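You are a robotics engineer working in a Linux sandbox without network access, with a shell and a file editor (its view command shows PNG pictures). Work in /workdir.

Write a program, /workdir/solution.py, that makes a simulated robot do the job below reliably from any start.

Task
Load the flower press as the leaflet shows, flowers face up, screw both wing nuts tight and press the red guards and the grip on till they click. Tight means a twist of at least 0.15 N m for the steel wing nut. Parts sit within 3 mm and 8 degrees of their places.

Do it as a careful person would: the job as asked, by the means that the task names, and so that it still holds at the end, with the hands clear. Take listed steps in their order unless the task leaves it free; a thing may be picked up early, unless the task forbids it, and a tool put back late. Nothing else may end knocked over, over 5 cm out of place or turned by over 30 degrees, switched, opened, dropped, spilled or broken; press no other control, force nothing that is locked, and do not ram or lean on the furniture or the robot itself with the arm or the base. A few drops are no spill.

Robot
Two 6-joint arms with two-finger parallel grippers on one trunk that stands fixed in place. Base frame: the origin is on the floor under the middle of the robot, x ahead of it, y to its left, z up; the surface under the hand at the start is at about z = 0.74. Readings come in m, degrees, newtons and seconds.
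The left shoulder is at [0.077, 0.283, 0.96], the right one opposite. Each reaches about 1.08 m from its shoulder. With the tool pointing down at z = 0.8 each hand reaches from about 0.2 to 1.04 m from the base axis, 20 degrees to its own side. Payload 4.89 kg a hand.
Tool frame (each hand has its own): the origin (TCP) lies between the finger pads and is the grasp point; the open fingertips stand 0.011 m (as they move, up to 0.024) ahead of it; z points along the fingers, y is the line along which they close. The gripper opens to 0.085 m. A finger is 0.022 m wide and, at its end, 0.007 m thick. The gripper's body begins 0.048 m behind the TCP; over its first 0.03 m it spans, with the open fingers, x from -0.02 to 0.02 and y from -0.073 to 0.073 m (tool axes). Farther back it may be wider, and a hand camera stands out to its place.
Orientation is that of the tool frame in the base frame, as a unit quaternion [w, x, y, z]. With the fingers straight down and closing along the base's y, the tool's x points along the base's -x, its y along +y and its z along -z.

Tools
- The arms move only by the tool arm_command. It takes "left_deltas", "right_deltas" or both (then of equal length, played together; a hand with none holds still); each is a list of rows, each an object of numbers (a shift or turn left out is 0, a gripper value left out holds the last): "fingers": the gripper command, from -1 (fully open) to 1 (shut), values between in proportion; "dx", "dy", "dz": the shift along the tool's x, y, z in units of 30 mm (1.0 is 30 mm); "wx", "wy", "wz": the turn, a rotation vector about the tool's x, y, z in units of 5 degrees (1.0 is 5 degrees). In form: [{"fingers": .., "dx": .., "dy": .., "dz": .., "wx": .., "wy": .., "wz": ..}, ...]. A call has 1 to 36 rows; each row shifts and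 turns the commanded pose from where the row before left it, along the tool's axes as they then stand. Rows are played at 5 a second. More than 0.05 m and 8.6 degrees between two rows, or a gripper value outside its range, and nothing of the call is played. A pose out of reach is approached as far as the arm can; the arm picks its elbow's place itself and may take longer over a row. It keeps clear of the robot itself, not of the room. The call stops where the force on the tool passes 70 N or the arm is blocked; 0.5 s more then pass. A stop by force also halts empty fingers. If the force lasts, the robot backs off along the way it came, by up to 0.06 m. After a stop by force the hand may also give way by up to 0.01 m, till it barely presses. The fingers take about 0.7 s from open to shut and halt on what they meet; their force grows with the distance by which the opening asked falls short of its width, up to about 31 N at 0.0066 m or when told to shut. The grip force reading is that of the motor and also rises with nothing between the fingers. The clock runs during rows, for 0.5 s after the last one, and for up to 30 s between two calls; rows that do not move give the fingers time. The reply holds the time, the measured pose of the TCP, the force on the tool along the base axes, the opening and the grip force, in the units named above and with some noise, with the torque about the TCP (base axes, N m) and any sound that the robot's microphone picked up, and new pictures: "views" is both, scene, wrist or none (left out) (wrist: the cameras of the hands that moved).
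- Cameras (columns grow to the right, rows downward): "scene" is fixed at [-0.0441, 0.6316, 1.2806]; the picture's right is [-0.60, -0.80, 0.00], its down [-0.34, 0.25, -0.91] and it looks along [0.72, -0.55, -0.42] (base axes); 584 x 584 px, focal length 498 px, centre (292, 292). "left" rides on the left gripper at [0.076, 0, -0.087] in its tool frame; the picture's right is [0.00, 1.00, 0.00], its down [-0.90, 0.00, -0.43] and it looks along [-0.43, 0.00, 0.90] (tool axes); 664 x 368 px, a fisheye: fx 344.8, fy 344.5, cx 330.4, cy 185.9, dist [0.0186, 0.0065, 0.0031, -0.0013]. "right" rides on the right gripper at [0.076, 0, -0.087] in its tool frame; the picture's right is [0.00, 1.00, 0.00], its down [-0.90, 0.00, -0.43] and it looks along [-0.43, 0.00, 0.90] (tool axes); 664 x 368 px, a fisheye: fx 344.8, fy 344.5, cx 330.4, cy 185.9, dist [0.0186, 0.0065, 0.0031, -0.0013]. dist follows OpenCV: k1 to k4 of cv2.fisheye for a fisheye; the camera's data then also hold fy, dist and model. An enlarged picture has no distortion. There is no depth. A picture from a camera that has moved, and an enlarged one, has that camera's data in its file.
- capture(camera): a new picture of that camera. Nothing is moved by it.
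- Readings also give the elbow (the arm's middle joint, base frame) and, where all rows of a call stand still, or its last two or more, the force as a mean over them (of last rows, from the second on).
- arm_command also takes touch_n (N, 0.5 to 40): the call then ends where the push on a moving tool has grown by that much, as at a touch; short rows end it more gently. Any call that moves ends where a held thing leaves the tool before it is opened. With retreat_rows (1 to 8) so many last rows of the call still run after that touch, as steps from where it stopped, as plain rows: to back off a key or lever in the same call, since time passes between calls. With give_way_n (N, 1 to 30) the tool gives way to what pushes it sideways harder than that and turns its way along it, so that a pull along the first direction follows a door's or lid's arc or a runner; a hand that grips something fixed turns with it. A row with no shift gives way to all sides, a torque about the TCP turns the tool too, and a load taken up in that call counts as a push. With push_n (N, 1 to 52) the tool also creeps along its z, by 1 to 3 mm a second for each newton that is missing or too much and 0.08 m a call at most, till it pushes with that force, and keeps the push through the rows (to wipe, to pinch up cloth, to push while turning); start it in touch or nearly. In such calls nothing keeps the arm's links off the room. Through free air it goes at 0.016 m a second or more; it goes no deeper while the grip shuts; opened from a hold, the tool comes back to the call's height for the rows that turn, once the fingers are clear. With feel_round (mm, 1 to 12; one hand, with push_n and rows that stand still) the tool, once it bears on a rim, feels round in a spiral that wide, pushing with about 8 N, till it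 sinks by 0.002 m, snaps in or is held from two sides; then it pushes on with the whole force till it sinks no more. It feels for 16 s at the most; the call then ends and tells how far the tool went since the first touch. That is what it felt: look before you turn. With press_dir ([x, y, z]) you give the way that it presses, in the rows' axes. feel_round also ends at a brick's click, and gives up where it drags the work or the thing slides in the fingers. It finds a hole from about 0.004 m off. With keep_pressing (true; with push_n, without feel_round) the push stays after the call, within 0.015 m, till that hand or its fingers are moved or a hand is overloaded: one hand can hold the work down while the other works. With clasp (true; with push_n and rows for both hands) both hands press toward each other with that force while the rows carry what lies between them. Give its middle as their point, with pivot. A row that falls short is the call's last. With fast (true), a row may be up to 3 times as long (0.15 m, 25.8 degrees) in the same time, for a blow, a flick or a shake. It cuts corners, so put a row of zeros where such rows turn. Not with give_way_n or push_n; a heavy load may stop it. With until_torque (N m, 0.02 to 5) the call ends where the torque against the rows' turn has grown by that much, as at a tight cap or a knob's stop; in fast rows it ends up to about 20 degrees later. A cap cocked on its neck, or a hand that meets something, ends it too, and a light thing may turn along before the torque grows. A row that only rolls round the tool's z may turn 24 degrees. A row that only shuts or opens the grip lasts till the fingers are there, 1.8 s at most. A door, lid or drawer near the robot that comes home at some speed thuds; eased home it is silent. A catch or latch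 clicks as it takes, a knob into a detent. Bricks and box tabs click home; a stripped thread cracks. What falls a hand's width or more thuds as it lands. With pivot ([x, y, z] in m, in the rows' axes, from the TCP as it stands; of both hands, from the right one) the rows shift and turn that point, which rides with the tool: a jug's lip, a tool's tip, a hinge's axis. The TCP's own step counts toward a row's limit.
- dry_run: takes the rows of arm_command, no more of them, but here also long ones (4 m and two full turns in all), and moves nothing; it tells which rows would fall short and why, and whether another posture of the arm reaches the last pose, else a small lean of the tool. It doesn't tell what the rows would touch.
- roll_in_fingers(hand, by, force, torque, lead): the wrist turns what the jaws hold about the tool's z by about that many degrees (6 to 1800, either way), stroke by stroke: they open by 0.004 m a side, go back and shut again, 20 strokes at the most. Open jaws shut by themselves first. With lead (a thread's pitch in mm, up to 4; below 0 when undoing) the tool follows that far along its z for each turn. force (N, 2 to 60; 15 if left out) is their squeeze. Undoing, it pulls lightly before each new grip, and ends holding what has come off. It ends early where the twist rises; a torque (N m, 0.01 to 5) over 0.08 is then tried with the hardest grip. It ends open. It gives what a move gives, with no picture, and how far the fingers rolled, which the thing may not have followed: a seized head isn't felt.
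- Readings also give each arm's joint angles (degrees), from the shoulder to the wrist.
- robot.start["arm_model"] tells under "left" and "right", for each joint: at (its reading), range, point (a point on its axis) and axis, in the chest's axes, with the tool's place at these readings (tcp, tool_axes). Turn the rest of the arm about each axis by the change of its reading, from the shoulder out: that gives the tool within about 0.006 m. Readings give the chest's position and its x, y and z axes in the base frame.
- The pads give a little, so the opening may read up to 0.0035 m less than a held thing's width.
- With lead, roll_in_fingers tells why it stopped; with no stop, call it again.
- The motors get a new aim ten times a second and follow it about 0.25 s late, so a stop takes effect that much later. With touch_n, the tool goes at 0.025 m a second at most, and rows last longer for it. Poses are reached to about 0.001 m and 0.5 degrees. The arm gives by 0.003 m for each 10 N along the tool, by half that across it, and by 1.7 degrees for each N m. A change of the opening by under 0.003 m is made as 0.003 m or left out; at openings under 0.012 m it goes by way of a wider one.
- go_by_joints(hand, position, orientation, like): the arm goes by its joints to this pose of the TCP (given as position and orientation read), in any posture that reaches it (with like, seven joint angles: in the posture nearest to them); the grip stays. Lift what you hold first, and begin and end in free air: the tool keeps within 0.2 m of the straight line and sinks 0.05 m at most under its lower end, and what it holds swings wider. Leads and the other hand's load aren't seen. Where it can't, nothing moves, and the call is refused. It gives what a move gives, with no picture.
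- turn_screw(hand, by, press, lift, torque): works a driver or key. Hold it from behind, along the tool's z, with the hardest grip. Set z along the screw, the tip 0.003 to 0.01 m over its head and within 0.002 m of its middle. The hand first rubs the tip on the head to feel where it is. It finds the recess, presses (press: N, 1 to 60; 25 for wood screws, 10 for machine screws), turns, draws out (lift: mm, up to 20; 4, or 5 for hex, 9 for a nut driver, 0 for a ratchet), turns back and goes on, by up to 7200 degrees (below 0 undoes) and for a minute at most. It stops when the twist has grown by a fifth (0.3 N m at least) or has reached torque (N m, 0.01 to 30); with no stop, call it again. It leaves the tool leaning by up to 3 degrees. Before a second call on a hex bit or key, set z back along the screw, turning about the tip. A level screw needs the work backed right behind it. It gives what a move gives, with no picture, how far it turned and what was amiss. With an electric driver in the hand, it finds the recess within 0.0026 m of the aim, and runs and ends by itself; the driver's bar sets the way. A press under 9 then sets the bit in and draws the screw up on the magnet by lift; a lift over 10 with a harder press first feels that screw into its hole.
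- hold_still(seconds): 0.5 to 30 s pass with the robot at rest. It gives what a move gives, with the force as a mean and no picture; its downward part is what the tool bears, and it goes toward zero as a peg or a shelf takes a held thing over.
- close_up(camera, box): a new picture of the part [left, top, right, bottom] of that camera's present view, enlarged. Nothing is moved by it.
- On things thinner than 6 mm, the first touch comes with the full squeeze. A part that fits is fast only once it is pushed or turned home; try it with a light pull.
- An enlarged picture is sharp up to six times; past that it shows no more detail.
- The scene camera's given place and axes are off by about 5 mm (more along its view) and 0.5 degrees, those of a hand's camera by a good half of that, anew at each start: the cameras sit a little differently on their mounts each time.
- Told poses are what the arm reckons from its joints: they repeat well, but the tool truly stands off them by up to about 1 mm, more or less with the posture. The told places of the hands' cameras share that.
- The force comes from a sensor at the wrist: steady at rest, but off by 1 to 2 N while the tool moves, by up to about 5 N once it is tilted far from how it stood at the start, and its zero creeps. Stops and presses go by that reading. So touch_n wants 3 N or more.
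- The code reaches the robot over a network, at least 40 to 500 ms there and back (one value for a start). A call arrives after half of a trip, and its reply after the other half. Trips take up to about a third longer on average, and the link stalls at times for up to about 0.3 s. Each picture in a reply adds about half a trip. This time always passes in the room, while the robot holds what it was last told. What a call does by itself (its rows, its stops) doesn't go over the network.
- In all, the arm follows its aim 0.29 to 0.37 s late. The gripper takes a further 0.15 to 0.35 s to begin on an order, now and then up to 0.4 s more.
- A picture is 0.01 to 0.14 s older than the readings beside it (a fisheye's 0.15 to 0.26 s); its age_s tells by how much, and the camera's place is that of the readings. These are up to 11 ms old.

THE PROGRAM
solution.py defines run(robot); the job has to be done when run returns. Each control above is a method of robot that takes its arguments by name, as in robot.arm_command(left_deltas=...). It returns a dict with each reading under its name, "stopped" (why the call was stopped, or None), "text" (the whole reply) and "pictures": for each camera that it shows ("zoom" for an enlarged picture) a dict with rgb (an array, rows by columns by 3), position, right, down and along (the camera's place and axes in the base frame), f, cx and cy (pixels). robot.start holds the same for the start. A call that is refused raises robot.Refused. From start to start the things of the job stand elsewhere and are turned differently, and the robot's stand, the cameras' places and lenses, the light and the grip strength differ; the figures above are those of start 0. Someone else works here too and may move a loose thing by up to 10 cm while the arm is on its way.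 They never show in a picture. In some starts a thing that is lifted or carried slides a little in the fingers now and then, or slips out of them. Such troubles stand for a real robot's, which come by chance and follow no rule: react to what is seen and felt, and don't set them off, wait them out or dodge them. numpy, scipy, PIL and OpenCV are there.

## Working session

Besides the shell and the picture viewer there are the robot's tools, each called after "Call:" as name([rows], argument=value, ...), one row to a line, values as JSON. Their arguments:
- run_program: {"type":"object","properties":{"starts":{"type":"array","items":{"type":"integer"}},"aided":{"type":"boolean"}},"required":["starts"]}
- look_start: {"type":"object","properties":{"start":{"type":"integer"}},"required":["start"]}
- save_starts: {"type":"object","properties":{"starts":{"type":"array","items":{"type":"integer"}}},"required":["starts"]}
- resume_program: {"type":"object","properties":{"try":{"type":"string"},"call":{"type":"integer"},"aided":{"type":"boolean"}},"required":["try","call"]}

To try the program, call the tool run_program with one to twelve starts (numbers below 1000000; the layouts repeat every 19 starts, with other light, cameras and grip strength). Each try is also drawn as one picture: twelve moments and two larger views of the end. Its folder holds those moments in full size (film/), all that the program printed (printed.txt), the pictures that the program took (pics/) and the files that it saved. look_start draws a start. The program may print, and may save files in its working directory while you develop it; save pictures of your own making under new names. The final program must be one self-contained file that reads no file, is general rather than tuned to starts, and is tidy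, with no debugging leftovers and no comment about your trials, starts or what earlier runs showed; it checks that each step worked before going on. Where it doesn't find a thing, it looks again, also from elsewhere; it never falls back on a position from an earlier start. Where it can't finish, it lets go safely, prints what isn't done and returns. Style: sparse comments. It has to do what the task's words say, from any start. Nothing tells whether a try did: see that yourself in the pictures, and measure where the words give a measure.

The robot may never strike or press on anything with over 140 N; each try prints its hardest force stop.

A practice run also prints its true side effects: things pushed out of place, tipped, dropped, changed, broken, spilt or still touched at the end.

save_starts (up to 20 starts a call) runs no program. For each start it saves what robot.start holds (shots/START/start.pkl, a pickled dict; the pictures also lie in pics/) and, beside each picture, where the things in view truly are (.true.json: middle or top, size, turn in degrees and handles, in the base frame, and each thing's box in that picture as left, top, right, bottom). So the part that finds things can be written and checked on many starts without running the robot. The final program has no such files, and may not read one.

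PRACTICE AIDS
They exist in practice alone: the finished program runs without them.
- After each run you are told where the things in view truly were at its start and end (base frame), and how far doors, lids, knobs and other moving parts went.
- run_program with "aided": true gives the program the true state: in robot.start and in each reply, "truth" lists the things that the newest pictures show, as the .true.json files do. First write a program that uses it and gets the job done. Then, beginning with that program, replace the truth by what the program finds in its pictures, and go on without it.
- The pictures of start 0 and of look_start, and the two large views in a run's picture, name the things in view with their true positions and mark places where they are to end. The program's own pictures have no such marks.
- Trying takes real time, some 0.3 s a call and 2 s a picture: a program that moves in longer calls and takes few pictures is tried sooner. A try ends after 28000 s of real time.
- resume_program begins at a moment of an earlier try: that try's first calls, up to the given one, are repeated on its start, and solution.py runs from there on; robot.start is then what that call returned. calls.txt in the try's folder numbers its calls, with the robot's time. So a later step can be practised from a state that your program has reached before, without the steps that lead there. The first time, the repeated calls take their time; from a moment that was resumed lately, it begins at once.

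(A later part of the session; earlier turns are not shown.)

Call:
run_program(starts=[19,21,22,23,24,25,26,27,28,29,30,31], aided=true)

```text
start 19: the program ran to its end; ended at 107 s after 59 calls; force stops 0; side effects: none; picture: runs/037_start19/film.png
truly, at the start (base frame, m): flower press base middle [0.792, 0.044, 0.79], turned -125.0 degrees; corrugated divider middle [0.743, 0.188, 0.752], turned 4.0 degrees; flower blotter middle [0.744, -0.309, 0.752], turned -2.0 degrees; corrugated divider middle [0.727, 0.267, 0.752], turned -2.0 degrees; flower blotter middle [0.73, -0.165, 0.752], turned -3.0 degrees; corrugated divider middle [0.809, 0.341, 0.749], turned 4.0 degrees; flower blotter middle [0.747, -0.246, 0.752], turned 0.0 degrees; corrugated divider middle [0.729, 0.41, 0.752], turned -2.0 degrees; flower blotter middle [0.75, -0.398, 0.752], turned 7.0 degrees; corrugated divider middle [0.725, 0.485, 0.752], turned -9.0 degrees; flower press top middle [0.749, -0.084, 0.756], turned 1.0 degrees; thick washer middle [0.59, 0.356, 0.749], turned -89.0 degrees; thick washer middle [0.595, 0.468, 0.75], turned -93.0 degrees; steel wing nut middle [0.61, 0.204, 0.747], turned -54.0 degrees; steel wing nut middle [0.634, 0.083, 0.747], turned 71.0 degrees; stud guard middle [0.595, 0.273, 0.748], turned 56.0 degrees
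truly, at the end (base frame, m): flower press base middle [0.792, 0.044, 0.79], turned -125.0 degrees; corrugated divider middle [0.743, 0.188, 0.752], turned 4.0 degrees; flower blotter middle [0.744, -0.309, 0.752], turned -2.0 degrees; corrugated divider middle [0.727, 0.267, 0.752], turned -2.0 degrees; flower blotter middle [0.73, -0.165, 0.752], turned -3.0 degrees; corrugated divider middle [0.809, 0.341, 0.749], turned 4.0 degrees; flower blotter middle [0.747, -0.246, 0.752], turned 0.0 degrees; corrugated divider middle [0.729, 0.41, 0.752], turned -2.0 degrees; flower blotter middle [0.75, -0.398, 0.752], turned 7.0 degrees; corrugated divider middle [0.725, 0.485, 0.752], turned -9.0 degrees; flower press top middle [0.749, -0.084, 0.756], turned 1.0 degrees; thick washer middle [0.59, 0.356, 0.749], turned -89.0 degrees; thick washer middle [0.595, 0.468, 0.75], turned -93.0 degrees; steel wing nut middle [0.61, 0.204, 0.747], turned -54.0 degrees; steel wing nut middle [0.634, 0.083, 0.747], turned 71.0 degrees; stud guard middle [0.595, 0.273, 0.748], turned 56.0 degrees
107.2

start 21: the program ran to its end; ended at 72 s after 55 calls; force stops 0; side effects: none; picture: runs/037_start21/film.png
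truly, at the start (base frame, m): flower press base middle [0.86, 0.047, 0.79], turned -159.0 degrees; corrugated divider middle [0.904, 0.151, 0.749], turned -2.0 degrees; flower blotter middle [0.814, -0.31, 0.752], turned -2.0 degrees; corrugated divider middle [0.809, 0.271, 0.752], turned 2.0 degrees; flower blotter middle [0.818, -0.158, 0.752], turned -2.0 degrees; corrugated divider middle [0.83, 0.336, 0.752], turned 0.0 degrees; flower blotter middle [0.937, -0.244, 0.748], turned 1.0 degrees; corrugated divider middle [0.84, 0.411, 0.752], turned 4.0 degrees; flower blotter middle [0.901, -0.422, 0.749], turned -11.0 degrees; corrugated divider middle [0.85, 0.514, 0.751], turned -10.0 degrees; flower press top middle [0.808, -0.07, 0.756], turned 7.0 degrees; thick washer middle [0.675, 0.281, 0.742], turned -98.0 degrees; thick washer middle [0.679, 0.439, 0.747], turned -90.0 degrees; steel wing nut middle [0.693, -0.268, 0.747], turned 29.0 degrees; steel wing nut middle [0.705, -0.371, 0.747], turned -67.0 degrees; stud guard middle [0.7, 0.519, 0.748], turned -145.0 degrees
truly, at the end (base frame, m): flower press base middle [0.86, 0.047, 0.79], turned -159.0 degrees; corrugated divider middle [0.904, 0.151, 0.749], turned -2.0 degrees; flower blotter middle [0.814, -0.31, 0.752], turned -2.0 degrees; corrugated divider middle [0.809, 0.271, 0.752], turned 2.0 degrees; flower blotter middle [0.818, -0.158, 0.752], turned -2.0 degrees; corrugated divider middle [0.83, 0.336, 0.752], turned 0.0 degrees; flower blotter middle [0.937, -0.244, 0.748], turned 1.0 degrees; corrugated divider middle [0.84, 0.411, 0.752], turned 4.0 degrees; flower blotter middle [0.901, -0.422, 0.749], turned -11.0 degrees; corrugated divider middle [0.85, 0.514, 0.751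], turned -10.0 degrees; flower press top middle [0.808, -0.07, 0.756], turned 7.0 degrees; thick washer middle [0.675, 0.281, 0.742], turned -98.0 degrees; thick washer middle [0.679, 0.439, 0.747], turned -90.0 degrees; steel wing nut middle [0.693, -0.268, 0.747], turned 29.0 degrees; steel wing nut middle [0.705, -0.371, 0.747], turned -67.0 degrees; stud guard middle [0.7, 0.519, 0.748], turned -145.0 degrees
skip left 0 22 [ 0.83 -0.89 -0.96]
skip right 0 22 [ 0.83 -1.42 -1.53]
72.5

start 22: the program ran to its end; ended at 91 s after 59 calls; force stops 0; side effects: none; picture: runs/037_start22/film.png
truly, at the start (base frame, m): flower press base middle [0.682, 0.045, 0.79], turned 84.0 degrees; corrugated divider middle [0.694, 0.183, 0.752], turned 6.0 degrees; flower blotter middle [0.673, -0.314, 0.752], turned 1.0 degrees; corrugated divider middle [0.68, 0.262, 0.752], turned 1.0 degrees; flower blotter middle [0.704, -0.162, 0.752], turned 1.0 degrees; corrugated divider middle [0.752, 0.338, 0.749], turned 4.0 degrees; flower blotter middle [0.698, -0.23, 0.752], turned 4.0 degrees; corrugated divider middle [0.68, 0.41, 0.752], turned -1.0 degrees; flower blotter middle [0.684, -0.406, 0.752], turned 15.0 degrees; corrugated divider middle [0.676, 0.533, 0.748], turned 7.0 degrees; flower press top middle [0.804, 0.042, 0.746], turned 94.0 degrees; thick washer middle [0.544, 0.401, 0.75], turned -92.0 degrees; thick washer middle [0.51, 0.483, 0.742], turned -92.0 degrees; steel wing nut middle [0.61, 0.019, 0.747], turned -62.0 degrees; steel wing nut middle [0.559, -0.168, 0.747], turned -34.0 degrees; stud guard middle [0.576, 0.277, 0.748], turned -76.0 degrees
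truly, at the end (base frame, m): flower press base middle [0.682, 0.045, 0.79], turned 84.0 degrees; corrugated divider middle [0.694, 0.183, 0.752], turned 6.0 degrees; flower blotter middle [0.673, -0.314, 0.752], turned 1.0 degrees; corrugated divider middle [0.68, 0.262, 0.752], turned 1.0 degrees; flower blotter middle [0.704, -0.162, 0.752], turned 1.0 degrees; corrugated divider middle [0.752, 0.338, 0.749], turned 4.0 degrees; flower blotter middle [0.698, -0.23, 0.752], turned 4.0 degrees; corrugated divider middle [0.68, 0.41, 0.752], turned -1.0 degrees; flower blotter middle [0.684, -0.406, 0.752], turned 15.0 degrees; corrugated divider middle [0.676, 0.533, 0.748], turned 7.0 degrees; flower press top middle [0.804, 0.042, 0.746], turned 94.0 degrees; thick washer middle [0.544, 0.401, 0.75], turned -92.0 degrees; thick washer middle [0.51, 0.483, 0.742], turned -92.0 degrees; steel wing nut middle [0.61, 0.019, 0.747], turned -62.0 degrees; steel wing nut middle [0.559, -0.168, 0.747], turned -34.0 degrees; stud guard middle [0.576, 0.277, 0.748], turned -76.0 degrees
90.6

start 23: the program ran to its end; ended at 76 s after 55 calls; force stops 0; side effects: none; picture: runs/037_start23/film.png
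truly, at the start (base frame, m): flower press base middle [0.84, -0.022, 0.79], turned 22.0 degrees; corrugated divider middle [0.85, 0.082, 0.752], turned 6.0 degrees; flower blotter middle [0.845, -0.412, 0.752], turned -4.0 degrees; corrugated divider middle [0.844, 0.153, 0.752], turned -1.0 degrees; flower blotter middle [0.842, -0.267, 0.752], turned 1.0 degrees; corrugated divider middle [0.841, 0.239, 0.752], turned -1.0 degrees; flower blotter middle [0.822, -0.338, 0.752], turned 2.0 degrees; corrugated divider middle [0.83, 0.31, 0.752], turned -1.0 degrees; flower blotter middle [0.819, -0.485, 0.752], turned 0.0 degrees; corrugated divider middle [0.921, 0.424, 0.748], turned -3.0 degrees; flower press top middle [0.805, -0.194, 0.756], turned -6.0 degrees; thick washer middle [0.676, 0.311, 0.742], turned -89.0 degrees; thick washer middle [0.661, 0.366, 0.742], turned -90.0 degrees; steel wing nut middle [0.753, -0.12, 0.747], turned -142.0 degrees; steel wing nut middle [0.713, -0.377, 0.747], turned 80.0 degrees; stud guard middle [0.845, -0.132, 0.748], turned 58.0 degrees
truly, at the end (base frame, m): flower press base middle [0.84, -0.022, 0.79], turned 22.0 degrees; corrugated divider middle [0.85, 0.082, 0.752], turned 6.0 degrees; flower blotter middle [0.845, -0.412, 0.752], turned -4.0 degrees; corrugated divider middle [0.844, 0.153, 0.752], turned -1.0 degrees; flower blotter middle [0.842, -0.267, 0.752], turned 1.0 degrees; corrugated divider middle [0.841, 0.239, 0.752], turned -1.0 degrees; flower blotter middle [0.822, -0.338, 0.752], turned 2.0 degrees; corrugated divider middle [0.83, 0.31, 0.752], turned -1.0 degrees; flower blotter middle [0.819, -0.485, 0.752], turned 0.0 degrees; corrugated divider middle [0.921, 0.424, 0.748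], turned -3.0 degrees; flower press top middle [0.805, -0.194, 0.756], turned -6.0 degrees; thick washer middle [0.676, 0.311, 0.742], turned -89.0 degrees; thick washer middle [0.661, 0.366, 0.742], turned -90.0 degrees; steel wing nut middle [0.753, -0.12, 0.747], turned -142.0 degrees; steel wing nut middle [0.713, -0.377, 0.747], turned 80.0 degrees; stud guard middle [0.845, -0.132, 0.748], turned 58.0 degrees
skip left 0 22 [0.84 1.39 1.5 ]
skip right 0 22 [ 0.83 -3.05 -3.28]
75.8

start 24: the program ran to its end; ended at 72 s after 55 calls; force stops 0; side effects: none; picture: runs/037_start24/film.png
truly, at the start (base frame, m): flower press base middle [0.858, -0.018, 0.79], turned -24.0 degrees; corrugated divider middle [0.847, 0.138, 0.752], turned 6.0 degrees; flower blotter middle [0.816, -0.359, 0.752], turned 0.0 degrees; corrugated divider middle [0.817, 0.214, 0.752], turned -3.0 degrees; flower blotter middle [0.83, -0.212, 0.752], turned -1.0 degrees; corrugated divider middle [0.81, 0.291, 0.752], turned -1.0 degrees; flower blotter middle [0.806, -0.284, 0.752], turned -3.0 degrees; corrugated divider middle [0.849, 0.362, 0.752], turned -4.0 degrees; flower blotter middle [0.824, -0.469, 0.75], turned 8.0 degrees; corrugated divider middle [0.904, 0.463, 0.749], turned 4.0 degrees; flower press top middle [0.852, -0.145, 0.756], turned 1.0 degrees; thick washer middle [0.678, 0.322, 0.747], turned -88.0 degrees; thick washer middle [0.693, 0.414, 0.75], turned -87.0 degrees; steel wing nut middle [0.697, -0.43, 0.747], turned -113.0 degrees; steel wing nut middle [0.693, -0.147, 0.747], turned 111.0 degrees; stud guard middle [0.804, 0.078, 0.748], turned -140.0 degrees
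truly, at the end (base frame, m): flower press base middle [0.858, -0.018, 0.79], turned -24.0 degrees; corrugated divider middle [0.847, 0.138, 0.752], turned 6.0 degrees; flower blotter middle [0.816, -0.359, 0.752], turned 0.0 degrees; corrugated divider middle [0.817, 0.214, 0.752], turned -3.0 degrees; flower blotter middle [0.83, -0.212, 0.752], turned -1.0 degrees; corrugated divider middle [0.81, 0.291, 0.752], turned -1.0 degrees; flower blotter middle [0.806, -0.284, 0.752], turned -3.0 degrees; corrugated divider middle [0.849, 0.362, 0.752], turned -4.0 degrees; flower blotter middle [0.824, -0.469, 0.75], turned 8.0 degrees; corrugated divider middle [0.904, 0.463, 0.749], turned 4.0 degrees; flower press top middle [0.852, -0.145, 0.756], turned 1.0 degrees; thick washer middle [0.678, 0.322, 0.747], turned -88.0 degrees; thick washer middle [0.693, 0.414, 0.75], turned -87.0 degrees; steel wing nut middle [0.697, -0.43, 0.747], turned -113.0 degrees; steel wing nut middle [0.693, -0.147, 0.747], turned 111.0 degrees; stud guard middle [0.804, 0.078, 0.748], turned -140.0 degrees
skip left 0 22 [0.83 0.3  0.32]
skip right 0 22 [0.82 0.12 0.13]
72.0

start 25: the program ran to its end; ended at 72 s after 55 calls; force stops 0; side effects: none; picture: runs/037_start25/film.png
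truly, at the start (base frame, m): flower press base middle [0.764, 0.006, 0.79], turned 76.0 degrees; corrugated divider middle [0.922, 0.114, 0.742], turned -8.0 degrees; flower blotter middle [0.842, -0.316, 0.752], turned -1.0 degrees; corrugated divider middle [0.83, 0.257, 0.752], turned -10.0 degrees; flower blotter middle [0.84, -0.164, 0.752], turned -6.0 degrees; corrugated divider middle [0.847, 0.343, 0.752], turned -3.0 degrees; flower blotter middle [0.836, -0.244, 0.752], turned 1.0 degrees; corrugated divider middle [0.854, 0.412, 0.752], turned -3.0 degrees; flower blotter middle [0.81, -0.421, 0.749], turned 2.0 degrees; corrugated divider middle [0.839, 0.529, 0.749], turned -20.0 degrees; flower press top middle [0.999, -0.023, 0.746], turned 130.0 degrees; thick washer middle [0.721, 0.307, 0.742], turned -81.0 degrees; thick washer middle [0.695, 0.45, 0.75], turned -90.0 degrees; steel wing nut middle [0.701, -0.275, 0.747], turned 64.0 degrees; steel wing nut middle [0.687, -0.179, 0.747], turned 96.0 degrees; stud guard middle [0.68, 0.106, 0.748], turned 23.0 degrees
truly, at the end (base frame, m): flower press base middle [0.764, 0.006, 0.79], turned 76.0 degrees; corrugated divider middle [0.922, 0.114, 0.742], turned -8.0 degrees; flower blotter middle [0.842, -0.316, 0.752], turned -1.0 degrees; corrugated divider middle [0.83, 0.257, 0.752], turned -10.0 degrees; flower blotter middle [0.84, -0.164, 0.752], turned -6.0 degrees; corrugated divider middle [0.847, 0.343, 0.752], turned -3.0 degrees; flower blotter middle [0.836, -0.244, 0.752], turned 1.0 degrees; corrugated divider middle [0.854, 0.412, 0.752], turned -3.0 degrees; flower blotter middle [0.81, -0.421, 0.749], turned 2.0 degrees; corrugated divider middle [0.839, 0.529, 0.749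], turned -20.0 degrees; flower press top middle [0.999, -0.023, 0.746], turned 130.0 degrees; thick washer middle [0.721, 0.307, 0.742], turned -81.0 degrees; thick washer middle [0.695, 0.45, 0.75], turned -90.0 degrees; steel wing nut middle [0.701, -0.275, 0.747], turned 64.0 degrees; steel wing nut middle [0.687, -0.179, 0.747], turned 96.0 degrees; stud guard middle [0.68, 0.106, 0.748], turned 23.0 degrees
skip left 0 22 [ 0.85 -1.67 -1.81]
skip right 0 22 [ 0.86 -1.72 -1.85]
71.9

start 26: the program ran to its end; ended at 75 s after 55 calls; force stops 0; side effects: none; picture: runs/037_start26/film.png
truly, at the start (base frame, m): flower press base middle [0.862, 0.042, 0.79], turned 3.0 degrees; corrugated divider middle [0.89, 0.15, 0.748], turned 21.0 degrees; flower blotter middle [0.83, -0.31, 0.752], turned -3.0 degrees; corrugated divider middle [0.827, 0.258, 0.752], turned -7.0 degrees; flower blotter middle [0.84, -0.163, 0.752], turned 2.0 degrees; corrugated divider middle [0.846, 0.343, 0.752], turned 0.0 degrees; flower blotter middle [0.83, -0.236, 0.752], turned 1.0 degrees; corrugated divider middle [0.805, 0.411, 0.752], turned -3.0 degrees; flower blotter middle [0.885, -0.427, 0.748], turned -9.0 degrees; corrugated divider middle [0.828, 0.524, 0.749], turned 24.0 degrees; flower press top middle [0.825, -0.05, 0.754], turned 10.0 degrees; thick washer middle [0.704, 0.312, 0.742], turned -85.0 degrees; thick washer middle [0.659, 0.488, 0.742], turned -87.0 degrees; steel wing nut middle [0.702, -0.375, 0.747], turned -119.0 degrees; steel wing nut middle [0.716, -0.22, 0.747], turned -148.0 degrees; stud guard middle [0.746, 0.11, 0.748], turned -54.0 degrees
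truly, at the end (base frame, m): flower press base middle [0.862, 0.042, 0.79], turned 3.0 degrees; corrugated divider middle [0.89, 0.15, 0.748], turned 21.0 degrees; flower blotter middle [0.83, -0.31, 0.752], turned -3.0 degrees; corrugated divider middle [0.827, 0.258, 0.752], turned -7.0 degrees; flower blotter middle [0.84, -0.163, 0.752], turned 2.0 degrees; corrugated divider middle [0.846, 0.343, 0.752], turned 0.0 degrees; flower blotter middle [0.83, -0.236, 0.752], turned 1.0 degrees; corrugated divider middle [0.805, 0.411, 0.752], turned -3.0 degrees; flower blotter middle [0.885, -0.427, 0.748], turned -9.0 degrees; corrugated divider middle [0.828, 0.524, 0.749], turned 24.0 degrees; flower press top middle [0.825, -0.05, 0.754], turned 10.0 degrees; thick washer middle [0.704, 0.312, 0.742], turned -85.0 degrees; thick washer middle [0.659, 0.488, 0.742], turned -87.0 degrees; steel wing nut middle [0.702, -0.375, 0.747], turned -119.0 degrees; steel wing nut middle [0.716, -0.22, 0.747], turned -148.0 degrees; stud guard middle [0.746, 0.11, 0.748], turned -54.0 degrees
skip left 0 22 [ 0.85 -1.62 -1.75]
skip right 0 22 [ 0.84 -1.39 -1.5 ]
74.7

start 27: the program ran to its end; ended at 89 s after 59 calls; force stops 0; side effects: none; picture: runs/037_start27/film.png
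truly, at the start (base frame, m): flower press base middle [0.733, 0.004, 0.79], turned -38.0 degrees; corrugated divider middle [0.742, 0.123, 0.752], turned 2.0 degrees; flower blotter middle [0.755, -0.357, 0.752], turned -4.0 degrees; corrugated divider middle [0.717, 0.218, 0.752], turned 4.0 degrees; flower blotter middle [0.73, -0.21, 0.752], turned 1.0 degrees; corrugated divider middle [0.72, 0.291, 0.752], turned 2.0 degrees; flower blotter middle [0.73, -0.277, 0.752], turned 0.0 degrees; corrugated divider middle [0.718, 0.358, 0.752], turned 2.0 degrees; flower blotter middle [0.824, -0.474, 0.742], turned 19.0 degrees; corrugated divider middle [0.733, 0.454, 0.752], turned 9.0 degrees; flower press top middle [0.717, -0.158, 0.756], turned -3.0 degrees; thick washer middle [0.602, 0.29, 0.742], turned -112.0 degrees; thick washer middle [0.56, 0.393, 0.742], turned -96.0 degrees; steel wing nut middle [0.615, -0.069, 0.747], turned -127.0 degrees; steel wing nut middle [0.579, -0.121, 0.747], turned -15.0 degrees; stud guard middle [0.59, 0.113, 0.748], turned 88.0 degrees
truly, at the end (base frame, m): flower press base middle [0.733, 0.004, 0.79], turned -38.0 degrees; corrugated divider middle [0.742, 0.123, 0.752], turned 2.0 degrees; flower blotter middle [0.755, -0.357, 0.752], turned -4.0 degrees; corrugated divider middle [0.717, 0.218, 0.752], turned 4.0 degrees; flower blotter middle [0.73, -0.21, 0.752], turned 1.0 degrees; corrugated divider middle [0.72, 0.291, 0.752], turned 2.0 degrees; flower blotter middle [0.73, -0.277, 0.752], turned 0.0 degrees; corrugated divider middle [0.718, 0.358, 0.752], turned 2.0 degrees; flower blotter middle [0.824, -0.474, 0.742], turned 19.0 degrees; corrugated divider middle [0.733, 0.454, 0.752], turned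 9.0 degrees; flower press top middle [0.717, -0.158, 0.756], turned -3.0 degrees; thick washer middle [0.602, 0.29, 0.742], turned -112.0 degrees; thick washer middle [0.56, 0.393, 0.742], turned -96.0 degrees; steel wing nut middle [0.615, -0.069, 0.747], turned -127.0 degrees; steel wing nut middle [0.579, -0.121, 0.747], turned -15.0 degrees; stud guard middle [0.59, 0.113, 0.748], turned 88.0 degrees
89.0

start 28: the program ran to its end; ended at 77 s after 57 calls; force stops 0; side effects: none; picture: runs/037_start28/film.png
truly, at the start (base frame, m): flower press base middle [0.825, 0.106, 0.79], turned -66.0 degrees; corrugated divider middle [0.78, 0.238, 0.752], turned 2.0 degrees; flower blotter middle [0.784, -0.26, 0.752], turned 2.0 degrees; corrugated divider middle [0.777, 0.305, 0.752], turned 3.0 degrees; flower blotter middle [0.768, -0.109, 0.752], turned 2.0 degrees; corrugated divider middle [0.78, 0.386, 0.752], turned 0.0 degrees; flower blotter middle [0.861, -0.183, 0.749], turned 9.0 degrees; corrugated divider middle [0.782, 0.465, 0.752], turned 3.0 degrees; flower blotter middle [0.858, -0.354, 0.749], turned 27.0 degrees; corrugated divider middle [0.788, 0.554, 0.752], turned 2.0 degrees; flower press top middle [0.808, -0.039, 0.756], turned -179.0 degrees; thick washer middle [0.649, 0.374, 0.742], turned -117.0 degrees; thick washer middle [0.649, 0.526, 0.75], turned -93.0 degrees; steel wing nut middle [0.639, 0.168, 0.747], turned 3.0 degrees; steel wing nut middle [0.691, 0.038, 0.747], turned -64.0 degrees; stud guard middle [0.62, 0.222, 0.748], turned -15.0 degrees
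truly, at the end (base frame, m): flower press base middle [0.825, 0.106, 0.79], turned -66.0 degrees; corrugated divider middle [0.78, 0.238, 0.752], turned 2.0 degrees; flower blotter middle [0.784, -0.26, 0.752], turned 2.0 degrees; corrugated divider middle [0.777, 0.305, 0.752], turned 3.0 degrees; flower blotter middle [0.768, -0.109, 0.752], turned 2.0 degrees; corrugated divider middle [0.78, 0.386, 0.752], turned 0.0 degrees; flower blotter middle [0.861, -0.183, 0.749], turned 9.0 degrees; corrugated divider middle [0.782, 0.465, 0.752], turned 3.0 degrees; flower blotter middle [0.858, -0.354, 0.749], turned 27.0 degrees; corrugated divider middle [0.788, 0.554, 0.752], turned 2.0 degrees; flower press top middle [0.808, -0.039, 0.756], turned -179.0 degrees; thick washer middle [0.649, 0.374, 0.742], turned -117.0 degrees; thick washer middle [0.649, 0.526, 0.75], turned -93.0 degrees; steel wing nut middle [0.639, 0.168, 0.747], turned 3.0 degrees; steel wing nut middle [0.691, 0.038, 0.747], turned -64.0 degrees; stud guard middle [0.62, 0.222, 0.748], turned -15.0 degrees
skip right 0 22 [0.81 1.58 1.7 ]
76.6

start 29: the program ran to its end; ended at 79 s after 57 calls; force stops 0; side effects: none; picture: runs/037_start29/film.png
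truly, at the start (base frame, m): flower press base middle [0.896, 0.042, 0.79], turned 155.0 degrees; corrugated divider middle [0.952, 0.208, 0.742], turned 2.0 degrees; flower blotter middle [0.825, -0.261, 0.752], turned 1.0 degrees; corrugated divider middle [0.728, 0.208, 0.748], turned -4.0 degrees; flower blotter middle [0.838, -0.12, 0.752], turned 2.0 degrees; corrugated divider middle [0.812, 0.371, 0.752], turned -2.0 degrees; flower blotter middle [0.91, -0.197, 0.749], turned 0.0 degrees; corrugated divider middle [0.847, 0.442, 0.752], turned 2.0 degrees; flower blotter middle [0.886, -0.371, 0.75], turned -9.0 degrees; corrugated divider middle [0.837, 0.514, 0.752], turned -6.0 degrees; flower press top middle [0.883, -0.06, 0.755], turned -180.0 degrees; thick washer middle [0.668, 0.355, 0.742], turned -104.0 degrees; thick washer middle [0.695, 0.5, 0.75], turned -90.0 degrees; steel wing nut middle [0.689, -0.267, 0.747], turned -164.0 degrees; steel wing nut middle [0.751, -0.415, 0.747], turned -69.0 degrees; stud guard middle [0.845, 0.18, 0.748], turned 170.0 degrees
truly, at the end (base frame, m): flower press base middle [0.896, 0.042, 0.79], turned 155.0 degrees; corrugated divider middle [0.952, 0.208, 0.742], turned 2.0 degrees; flower blotter middle [0.825, -0.261, 0.752], turned 1.0 degrees; corrugated divider middle [0.728, 0.208, 0.748], turned -4.0 degrees; flower blotter middle [0.838, -0.12, 0.752], turned 2.0 degrees; corrugated divider middle [0.812, 0.371, 0.752], turned -2.0 degrees; flower blotter middle [0.91, -0.197, 0.749], turned 0.0 degrees; corrugated divider middle [0.847, 0.442, 0.752], turned 2.0 degrees; flower blotter middle [0.886, -0.371, 0.75], turned -9.0 degrees; corrugated divider middle [0.837, 0.514, 0.752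], turned -6.0 degrees; flower press top middle [0.883, -0.06, 0.755], turned -180.0 degrees; thick washer middle [0.668, 0.355, 0.742], turned -104.0 degrees; thick washer middle [0.695, 0.5, 0.75], turned -90.0 degrees; steel wing nut middle [0.689, -0.267, 0.747], turned -164.0 degrees; steel wing nut middle [0.751, -0.415, 0.747], turned -69.0 degrees; stud guard middle [0.845, 0.18, 0.748], turned 170.0 degrees
skip right 0 22 [0.85 1.45 1.57]
79.3

start 30: the program ran to its end; ended at 80 s after 59 calls; force stops 0; side effects: none; picture: runs/037_start30/film.png
truly, at the start (base frame, m): flower press base middle [0.749, -0.022, 0.79], turned 18.0 degrees; corrugated divider middle [0.75, 0.087, 0.752], turned -2.0 degrees; flower blotter middle [0.726, -0.402, 0.752], turned -3.0 degrees; corrugated divider middle [0.723, 0.173, 0.752], turned 2.0 degrees; flower blotter middle [0.715, -0.258, 0.752], turned 10.0 degrees; corrugated divider middle [0.796, 0.242, 0.75], turned -1.0 degrees; flower blotter middle [0.744, -0.334, 0.752], turned -2.0 degrees; corrugated divider middle [0.715, 0.309, 0.752], turned 0.0 degrees; flower blotter middle [0.704, -0.531, 0.747], turned -6.0 degrees; corrugated divider middle [0.794, 0.396, 0.75], turned -15.0 degrees; flower press top middle [0.591, 0.099, 0.746], turned 82.0 degrees; thick washer middle [0.595, 0.29, 0.75], turned -90.0 degrees; thick washer middle [0.591, 0.392, 0.747], turned -74.0 degrees; steel wing nut middle [0.593, -0.147, 0.747], turned -38.0 degrees; steel wing nut middle [0.757, -0.11, 0.747], turned 14.0 degrees; stud guard middle [0.65, -0.136, 0.748], turned 175.0 degrees
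truly, at the end (base frame, m): flower press base middle [0.749, -0.022, 0.79], turned 18.0 degrees; corrugated divider middle [0.75, 0.087, 0.752], turned -2.0 degrees; flower blotter middle [0.726, -0.402, 0.752], turned -3.0 degrees; corrugated divider middle [0.723, 0.173, 0.752], turned 2.0 degrees; flower blotter middle [0.715, -0.258, 0.752], turned 10.0 degrees; corrugated divider middle [0.796, 0.242, 0.75], turned -1.0 degrees; flower blotter middle [0.744, -0.334, 0.752], turned -2.0 degrees; corrugated divider middle [0.715, 0.309, 0.752], turned 0.0 degrees; flower blotter middle [0.704, -0.531, 0.747], turned -6.0 degrees; corrugated divider middle [0.794, 0.396, 0.75], turned -15.0 degrees; flower press top middle [0.591, 0.099, 0.746], turned 82.0 degrees; thick washer middle [0.595, 0.29, 0.75], turned -90.0 degrees; thick washer middle [0.591, 0.392, 0.747], turned -74.0 degrees; steel wing nut middle [0.593, -0.147, 0.747], turned -38.0 degrees; steel wing nut middle [0.757, -0.11, 0.747], turned 14.0 degrees; stud guard middle [0.65, -0.136, 0.748], turned 175.0 degrees
79.6

start 31: the program ran to its end; ended at 81 s after 59 calls; force stops 0; side effects: none; picture: runs/037_start31/film.png
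truly, at the start (base frame, m): flower press base middle [0.805, -0.11, 0.79], turned 18.0 degrees; corrugated divider middle [0.802, 0.015, 0.752], turned 7.0 degrees; flower blotter middle [0.78, -0.46, 0.752], turned -3.0 degrees; corrugated divider middle [0.768, 0.116, 0.752], turned -1.0 degrees; flower blotter middle [0.78, -0.321, 0.752], turned 2.0 degrees; corrugated divider middle [0.758, 0.188, 0.752], turned -2.0 degrees; flower blotter middle [0.78, -0.386, 0.752], turned 1.0 degrees; corrugated divider middle [0.764, 0.266, 0.752], turned -1.0 degrees; flower blotter middle [0.863, -0.571, 0.749], turned -6.0 degrees; corrugated divider middle [0.795, 0.376, 0.749], turned -14.0 degrees; flower press top middle [0.697, -0.228, 0.753], turned 8.0 degrees; thick washer middle [0.647, 0.174, 0.742], turned -80.0 degrees; thick washer middle [0.645, 0.309, 0.75], turned -92.0 degrees; steel wing nut middle [0.623, 0.023, 0.747], turned 86.0 degrees; steel wing nut middle [0.635, -0.407, 0.747], turned 169.0 degrees; stud guard middle [0.682, -0.033, 0.748], turned -179.0 degrees
truly, at the end (base frame, m): flower press base middle [0.805, -0.11, 0.79], turned 18.0 degrees; corrugated divider middle [0.802, 0.015, 0.752], turned 7.0 degrees; flower blotter middle [0.78, -0.46, 0.752], turned -3.0 degrees; corrugated divider middle [0.768, 0.116, 0.752], turned -1.0 degrees; flower blotter middle [0.78, -0.321, 0.752], turned 2.0 degrees; corrugated divider middle [0.758, 0.188, 0.752], turned -2.0 degrees; flower blotter middle [0.78, -0.386, 0.752], turned 1.0 degrees; corrugated divider middle [0.764, 0.266, 0.752], turned -1.0 degrees; flower blotter middle [0.863, -0.571, 0.749], turned -6.0 degrees; corrugated divider middle [0.795, 0.376, 0.749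], turned -14.0 degrees; flower press top middle [0.697, -0.228, 0.753], turned 8.0 degrees; thick washer middle [0.647, 0.174, 0.742], turned -80.0 degrees; thick washer middle [0.645, 0.309, 0.75], turned -92.0 degrees; steel wing nut middle [0.623, 0.023, 0.747], turned 86.0 degrees; steel wing nut middle [0.635, -0.407, 0.747], turned 169.0 degrees; stud guard middle [0.682, -0.033, 0.748], turned -179.0 degrees
81.4
```

Call:
run_program(starts=[20,32,33,34,35,36,37], aided=true)

```text
start 20: the program ran to its end; ended at 97 s after 59 calls; force stops 0; side effects: none; picture: runs/038_start20/film.png
truly, at the start (base frame, m): flower press base middle [0.796, 0.019, 0.79], turned -13.0 degrees; corrugated divider middle [0.797, 0.131, 0.752], turned -2.0 degrees; flower blotter middle [0.78, -0.36, 0.752], turned -3.0 degrees; corrugated divider middle [0.794, 0.22, 0.752], turned 0.0 degrees; flower blotter middle [0.766, -0.188, 0.752], turned -13.0 degrees; corrugated divider middle [0.766, 0.283, 0.752], turned 0.0 degrees; flower blotter middle [0.762, -0.279, 0.752], turned 2.0 degrees; corrugated divider middle [0.762, 0.359, 0.752], turned -3.0 degrees; flower blotter middle [0.779, -0.46, 0.752], turned 21.0 degrees; corrugated divider middle [0.8, 0.449, 0.752], turned -11.0 degrees; flower press top middle [0.879, -0.143, 0.752], turned -42.0 degrees; thick washer middle [0.629, 0.331, 0.747], turned -90.0 degrees; thick washer middle [0.643, 0.437, 0.749], turned -85.0 degrees; steel wing nut middle [0.647, -0.176, 0.747], turned 57.0 degrees; steel wing nut middle [0.647, -0.42, 0.747], turned -74.0 degrees; stud guard middle [0.766, -0.07, 0.748], turned -129.0 degrees
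truly, at the end (base frame, m): flower press base middle [0.796, 0.019, 0.79], turned -13.0 degrees; corrugated divider middle [0.797, 0.131, 0.752], turned -2.0 degrees; flower blotter middle [0.78, -0.36, 0.752], turned -3.0 degrees; corrugated divider middle [0.794, 0.22, 0.752], turned 0.0 degrees; flower blotter middle [0.766, -0.188, 0.752], turned -13.0 degrees; corrugated divider middle [0.766, 0.283, 0.752], turned 0.0 degrees; flower blotter middle [0.762, -0.279, 0.752], turned 2.0 degrees; corrugated divider middle [0.762, 0.359, 0.752], turned -3.0 degrees; flower blotter middle [0.779, -0.46, 0.752], turned 21.0 degrees; corrugated divider middle [0.8, 0.449, 0.752], turned -11.0 degrees; flower press top middle [0.879, -0.143, 0.752], turned -42.0 degrees; thick washer middle [0.629, 0.331, 0.747], turned -90.0 degrees; thick washer middle [0.643, 0.437, 0.749], turned -85.0 degrees; steel wing nut middle [0.647, -0.176, 0.747], turned 57.0 degrees; steel wing nut middle [0.647, -0.42, 0.747], turned -74.0 degrees; stud guard middle [0.766, -0.07, 0.748], turned -129.0 degrees
97.1

start 32: the program ran to its end; ended at 78 s after 59 calls; force stops 0; side effects: none; picture: runs/038_start32/film.png
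truly, at the start (base frame, m): flower press base middle [0.821, 0.037, 0.79], turned -174.0 degrees; corrugated divider middle [0.745, 0.128, 0.752], turned -3.0 degrees; flower blotter middle [0.73, -0.36, 0.752], turned -3.0 degrees; corrugated divider middle [0.71, 0.206, 0.752], turned -3.0 degrees; flower blotter middle [0.73, -0.212, 0.752], turned -1.0 degrees; corrugated divider middle [0.743, 0.282, 0.752], turned -8.0 degrees; flower blotter middle [0.739, -0.286, 0.752], turned -2.0 degrees; corrugated divider middle [0.727, 0.363, 0.752], turned 0.0 degrees; flower blotter middle [0.738, -0.455, 0.752], turned 8.0 degrees; corrugated divider middle [0.761, 0.444, 0.752], turned -16.0 degrees; flower press top middle [0.772, -0.102, 0.755], turned -39.0 degrees; thick washer middle [0.571, 0.223, 0.742], turned -70.0 degrees; thick washer middle [0.597, 0.442, 0.747], turned -88.0 degrees; steel wing nut middle [0.675, 0.041, 0.747], turned 26.0 degrees; steel wing nut middle [0.594, -0.243, 0.747], turned 56.0 degrees; stud guard middle [0.634, 0.125, 0.748], turned 70.0 degrees
truly, at the end (base frame, m): flower press base middle [0.821, 0.037, 0.79], turned -174.0 degrees; corrugated divider middle [0.745, 0.128, 0.752], turned -3.0 degrees; flower blotter middle [0.73, -0.36, 0.752], turned -3.0 degrees; corrugated divider middle [0.71, 0.206, 0.752], turned -3.0 degrees; flower blotter middle [0.73, -0.212, 0.752], turned -1.0 degrees; corrugated divider middle [0.743, 0.282, 0.752], turned -8.0 degrees; flower blotter middle [0.739, -0.286, 0.752], turned -2.0 degrees; corrugated divider middle [0.727, 0.363, 0.752], turned 0.0 degrees; flower blotter middle [0.738, -0.455, 0.752], turned 8.0 degrees; corrugated divider middle [0.761, 0.444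, 0.752], turned -16.0 degrees; flower press top middle [0.772, -0.102, 0.755], turned -39.0 degrees; thick washer middle [0.571, 0.223, 0.742], turned -70.0 degrees; thick washer middle [0.597, 0.442, 0.747], turned -88.0 degrees; steel wing nut middle [0.675, 0.041, 0.747], turned 26.0 degrees; steel wing nut middle [0.594, -0.243, 0.747], turned 56.0 degrees; stud guard middle [0.634, 0.125, 0.748], turned 70.0 degrees
77.7

start 33: the program ran to its end; ended at 80 s after 59 calls; force stops 0; side effects: none; picture: runs/038_start33/film.png
truly, at the start (base frame, m): flower press base middle [0.777, -0.021, 0.79], turned 176.0 degrees; corrugated divider middle [0.739, 0.077, 0.752], turned -2.0 degrees; flower blotter middle [0.73, -0.403, 0.752], turned -2.0 degrees; corrugated divider middle [0.73, 0.16, 0.752], turned 0.0 degrees; flower blotter middle [0.729, -0.27, 0.752], turned 0.0 degrees; corrugated divider middle [0.704, 0.225, 0.752], turned 0.0 degrees; flower blotter middle [0.722, -0.338, 0.752], turned 1.0 degrees; corrugated divider middle [0.653, 0.293, 0.751], turned -3.0 degrees; flower blotter middle [0.71, -0.502, 0.752], turned 2.0 degrees; corrugated divider middle [0.75, 0.394, 0.752], turned -16.0 degrees; flower press top middle [0.819, -0.181, 0.753], turned -15.0 degrees; thick washer middle [0.594, 0.196, 0.742], turned -80.0 degrees; thick washer middle [0.596, 0.37, 0.75], turned -95.0 degrees; steel wing nut middle [0.581, -0.528, 0.747], turned 53.0 degrees; steel wing nut middle [0.569, -0.468, 0.747], turned 2.0 degrees; stud guard middle [0.868, 0.174, 0.748], turned 22.0 degrees
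truly, at the end (base frame, m): flower press base middle [0.777, -0.021, 0.79], turned 176.0 degrees; corrugated divider middle [0.739, 0.077, 0.752], turned -2.0 degrees; flower blotter middle [0.73, -0.403, 0.752], turned -2.0 degrees; corrugated divider middle [0.73, 0.16, 0.752], turned 0.0 degrees; flower blotter middle [0.729, -0.27, 0.752], turned 0.0 degrees; corrugated divider middle [0.704, 0.225, 0.752], turned 0.0 degrees; flower blotter middle [0.722, -0.338, 0.752], turned 1.0 degrees; corrugated divider middle [0.653, 0.293, 0.751], turned -3.0 degrees; flower blotter middle [0.71, -0.502, 0.752], turned 2.0 degrees; corrugated divider middle [0.75, 0.394, 0.752], turned -16.0 degrees; flower press top middle [0.819, -0.181, 0.753], turned -15.0 degrees; thick washer middle [0.594, 0.196, 0.742], turned -80.0 degrees; thick washer middle [0.596, 0.37, 0.75], turned -95.0 degrees; steel wing nut middle [0.581, -0.528, 0.747], turned 53.0 degrees; steel wing nut middle [0.569, -0.468, 0.747], turned 2.0 degrees; stud guard middle [0.868, 0.174, 0.748], turned 22.0 degrees
79.5

start 34: the program ran to its end; ended at 80 s after 59 calls; force stops 0; side effects: none; picture: runs/038_start34/film.png
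truly, at the start (base frame, m): flower press base middle [0.761, 0.007, 0.79], turned 45.0 degrees; corrugated divider middle [0.689, 0.13, 0.752], turned 3.0 degrees; flower blotter middle [0.683, -0.353, 0.752], turned -1.0 degrees; corrugated divider middle [0.676, 0.221, 0.752], turned 3.0 degrees; flower blotter middle [0.665, -0.216, 0.752], turned 3.0 degrees; corrugated divider middle [0.68, 0.286, 0.752], turned 0.0 degrees; flower blotter middle [0.664, -0.289, 0.752], turned 1.0 degrees; corrugated divider middle [0.67, 0.355, 0.752], turned 3.0 degrees; flower blotter middle [0.663, -0.442, 0.752], turned 1.0 degrees; corrugated divider middle [0.655, 0.428, 0.752], turned -2.0 degrees; flower press top middle [0.731, -0.132, 0.755], turned -12.0 degrees; thick washer middle [0.514, 0.227, 0.742], turned -77.0 degrees; thick washer middle [0.524, 0.424, 0.742], turned -85.0 degrees; steel wing nut middle [0.636, 0.003, 0.747], turned 62.0 degrees; steel wing nut middle [0.549, -0.455, 0.747], turned -21.0 degrees; stud guard middle [0.511, 0.32, 0.748], turned 93.0 degrees
truly, at the end (base frame, m): flower press base middle [0.761, 0.007, 0.79], turned 45.0 degrees; corrugated divider middle [0.689, 0.13, 0.752], turned 3.0 degrees; flower blotter middle [0.683, -0.353, 0.752], turned -1.0 degrees; corrugated divider middle [0.676, 0.221, 0.752], turned 3.0 degrees; flower blotter middle [0.665, -0.216, 0.752], turned 3.0 degrees; corrugated divider middle [0.68, 0.286, 0.752], turned 0.0 degrees; flower blotter middle [0.664, -0.289, 0.752], turned 1.0 degrees; corrugated divider middle [0.67, 0.355, 0.752], turned 3.0 degrees; flower blotter middle [0.663, -0.442, 0.752], turned 1.0 degrees; corrugated divider middle [0.655, 0.428, 0.752], turned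 -2.0 degrees; flower press top middle [0.731, -0.132, 0.755], turned -12.0 degrees; thick washer middle [0.514, 0.227, 0.742], turned -77.0 degrees; thick washer middle [0.524, 0.424, 0.742], turned -85.0 degrees; steel wing nut middle [0.636, 0.003, 0.747], turned 62.0 degrees; steel wing nut middle [0.549, -0.455, 0.747], turned -21.0 degrees; stud guard middle [0.511, 0.32, 0.748], turned 93.0 degrees
79.8

start 35: the program ran to its end; ended at 84 s after 59 calls; force stops 0; side effects: none; picture: runs/038_start35/film.png
truly, at the start (base frame, m): flower press base middle [0.736, 0.006, 0.79], turned 157.0 degrees; corrugated divider middle [0.73, 0.137, 0.752], turned 6.0 degrees; flower blotter middle [0.723, -0.366, 0.752], turned -1.0 degrees; corrugated divider middle [0.73, 0.212, 0.752], turned 1.0 degrees; flower blotter middle [0.73, -0.212, 0.752], turned -1.0 degrees; corrugated divider middle [0.727, 0.281, 0.752], turned 1.0 degrees; flower blotter middle [0.707, -0.278, 0.752], turned 2.0 degrees; corrugated divider middle [0.733, 0.356, 0.752], turned -4.0 degrees; flower blotter middle [0.669, -0.455, 0.75], turned 1.0 degrees; corrugated divider middle [0.81, 0.463, 0.747], turned -30.0 degrees; flower press top middle [0.715, -0.155, 0.756], turned 179.0 degrees; thick washer middle [0.597, 0.354, 0.75], turned -88.0 degrees; thick washer middle [0.595, 0.4, 0.75], turned -90.0 degrees; steel wing nut middle [0.617, -0.224, 0.747], turned 165.0 degrees; steel wing nut middle [0.553, -0.196, 0.747], turned 19.0 degrees; stud guard middle [0.558, 0.296, 0.748], turned -51.0 degrees
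truly, at the end (base frame, m): flower press base middle [0.736, 0.006, 0.79], turned 157.0 degrees; corrugated divider middle [0.73, 0.137, 0.752], turned 6.0 degrees; flower blotter middle [0.723, -0.366, 0.752], turned -1.0 degrees; corrugated divider middle [0.73, 0.212, 0.752], turned 1.0 degrees; flower blotter middle [0.73, -0.212, 0.752], turned -1.0 degrees; corrugated divider middle [0.727, 0.281, 0.752], turned 1.0 degrees; flower blotter middle [0.707, -0.278, 0.752], turned 2.0 degrees; corrugated divider middle [0.733, 0.356, 0.752], turned -4.0 degrees; flower blotter middle [0.669, -0.455, 0.75], turned 1.0 degrees; corrugated divider middle [0.81, 0.463, 0.747], turned -30.0 degrees; flower press top middle [0.715, -0.155, 0.756], turned 179.0 degrees; thick washer middle [0.597, 0.354, 0.75], turned -88.0 degrees; thick washer middle [0.595, 0.4, 0.75], turned -90.0 degrees; steel wing nut middle [0.617, -0.224, 0.747], turned 165.0 degrees; steel wing nut middle [0.553, -0.196, 0.747], turned 19.0 degrees; stud guard middle [0.558, 0.296, 0.748], turned -51.0 degrees
83.4

start 36: the program ran to its end; ended at 78 s after 55 calls; force stops 0; side effects: none; picture: runs/038_start36/film.png
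truly, at the start (base frame, m): flower press base middle [0.89, -0.049, 0.79], turned -90.0 degrees; corrugated divider middle [0.877, 0.087, 0.752], turned 8.0 degrees; flower blotter middle [0.891, -0.415, 0.752], turned -4.0 degrees; corrugated divider middle [0.887, 0.165, 0.752], turned 2.0 degrees; flower blotter middle [0.88, -0.262, 0.752], turned -1.0 degrees; corrugated divider middle [0.88, 0.236, 0.752], turned 0.0 degrees; flower blotter middle [0.861, -0.332, 0.752], turned 4.0 degrees; corrugated divider middle [0.883, 0.31, 0.752], turned -2.0 degrees; flower blotter middle [0.9, -0.517, 0.75], turned 19.0 degrees; corrugated divider middle [0.873, 0.422, 0.749], turned 26.0 degrees; flower press top middle [0.966, -0.186, 0.753], turned -168.0 degrees; thick washer middle [0.713, 0.252, 0.742], turned -77.0 degrees; thick washer middle [0.71, 0.334, 0.742], turned -87.0 degrees; steel wing nut middle [0.8, -0.129, 0.747], turned -66.0 degrees; steel wing nut middle [0.773, -0.448, 0.747], turned 102.0 degrees; stud guard middle [0.83, -0.064, 0.748], turned 124.0 degrees
truly, at the end (base frame, m): flower press base middle [0.89, -0.049, 0.79], turned -90.0 degrees; corrugated divider middle [0.877, 0.087, 0.752], turned 8.0 degrees; flower blotter middle [0.891, -0.415, 0.752], turned -4.0 degrees; corrugated divider middle [0.887, 0.165, 0.752], turned 2.0 degrees; flower blotter middle [0.88, -0.262, 0.752], turned -1.0 degrees; corrugated divider middle [0.88, 0.236, 0.752], turned 0.0 degrees; flower blotter middle [0.861, -0.332, 0.752], turned 4.0 degrees; corrugated divider middle [0.883, 0.31, 0.752], turned -2.0 degrees; flower blotter middle [0.9, -0.517, 0.75], turned 19.0 degrees; corrugated divider middle [0.873, 0.422, 0.749],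 turned 26.0 degrees; flower press top middle [0.966, -0.186, 0.753], turned -168.0 degrees; thick washer middle [0.713, 0.252, 0.742], turned -77.0 degrees; thick washer middle [0.71, 0.334, 0.742], turned -87.0 degrees; steel wing nut middle [0.8, -0.129, 0.747], turned -66.0 degrees; steel wing nut middle [0.773, -0.448, 0.747], turned 102.0 degrees; stud guard middle [0.83, -0.064, 0.748], turned 124.0 degrees
skip left 0 22 [0.9  1.31 1.42]
skip right 0 22 [ 0.87 -2.58 -2.78]
78.2

start 37: the program ran to its end; ended at 84 s after 59 calls; force stops 0; side effects: none; picture: runs/038_start37/film.png
truly, at the start (base frame, m): flower press base middle [0.735, 0.05, 0.79], turned -138.0 degrees; corrugated divider middle [0.766, 0.188, 0.749], turned -1.0 degrees; flower blotter middle [0.68, -0.31, 0.752], turned -3.0 degrees; corrugated divider middle [0.655, 0.265, 0.752], turned 2.0 degrees; flower blotter middle [0.67, -0.156, 0.752], turned 6.0 degrees; corrugated divider middle [0.686, 0.34, 0.752], turned 2.0 degrees; flower blotter middle [0.669, -0.237, 0.752], turned -1.0 degrees; corrugated divider middle [0.699, 0.413, 0.752], turned 2.0 degrees; flower blotter middle [0.679, -0.401, 0.752], turned 10.0 degrees; corrugated divider middle [0.704, 0.502, 0.752], turned -16.0 degrees; flower press top middle [0.665, -0.079, 0.756], turned -1.0 degrees; thick washer middle [0.553, 0.327, 0.742], turned -91.0 degrees; thick washer middle [0.545, 0.466, 0.75], turned -95.0 degrees; steel wing nut middle [0.567, 0.121, 0.747], turned -108.0 degrees; steel wing nut middle [0.566, -0.325, 0.747], turned 44.0 degrees; stud guard middle [0.578, 0.382, 0.748], turned -154.0 degrees
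truly, at the end (base frame, m): flower press base middle [0.735, 0.05, 0.79], turned -138.0 degrees; corrugated divider middle [0.766, 0.188, 0.749], turned -1.0 degrees; flower blotter middle [0.68, -0.31, 0.752], turned -3.0 degrees; corrugated divider middle [0.655, 0.265, 0.752], turned 2.0 degrees; flower blotter middle [0.67, -0.156, 0.752], turned 6.0 degrees; corrugated divider middle [0.686, 0.34, 0.752], turned 2.0 degrees; flower blotter middle [0.669, -0.237, 0.752], turned -1.0 degrees; corrugated divider middle [0.699, 0.413, 0.752], turned 2.0 degrees; flower blotter middle [0.679, -0.401, 0.752], turned 10.0 degrees; corrugated divider middle [0.704, 0.502, 0.752], turned -16.0 degrees; flower press top middle [0.665, -0.079, 0.756], turned -1.0 degrees; thick washer middle [0.553, 0.327, 0.742], turned -91.0 degrees; thick washer middle [0.545, 0.466, 0.75], turned -95.0 degrees; steel wing nut middle [0.567, 0.121, 0.747], turned -108.0 degrees; steel wing nut middle [0.566, -0.325, 0.747], turned 44.0 degrees; stud guard middle [0.578, 0.382, 0.748], turned -154.0 degrees
83.5
```

```bash
cd /workdir && ls runs | tail -22 | tr '\n' ' '; du -sh runs/037_start19
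```

```text
034_start1 035_start1 036_start1 037_start19 037_start21 037_start22 037_start23 037_start24 037_start25 037_start26 037_start27 037_start28 037_start29 037_start30 037_start31 038_start20 038_start32 038_start33 038_start34 038_start35 038_start36 038_start37 26M	runs/037_start19
```

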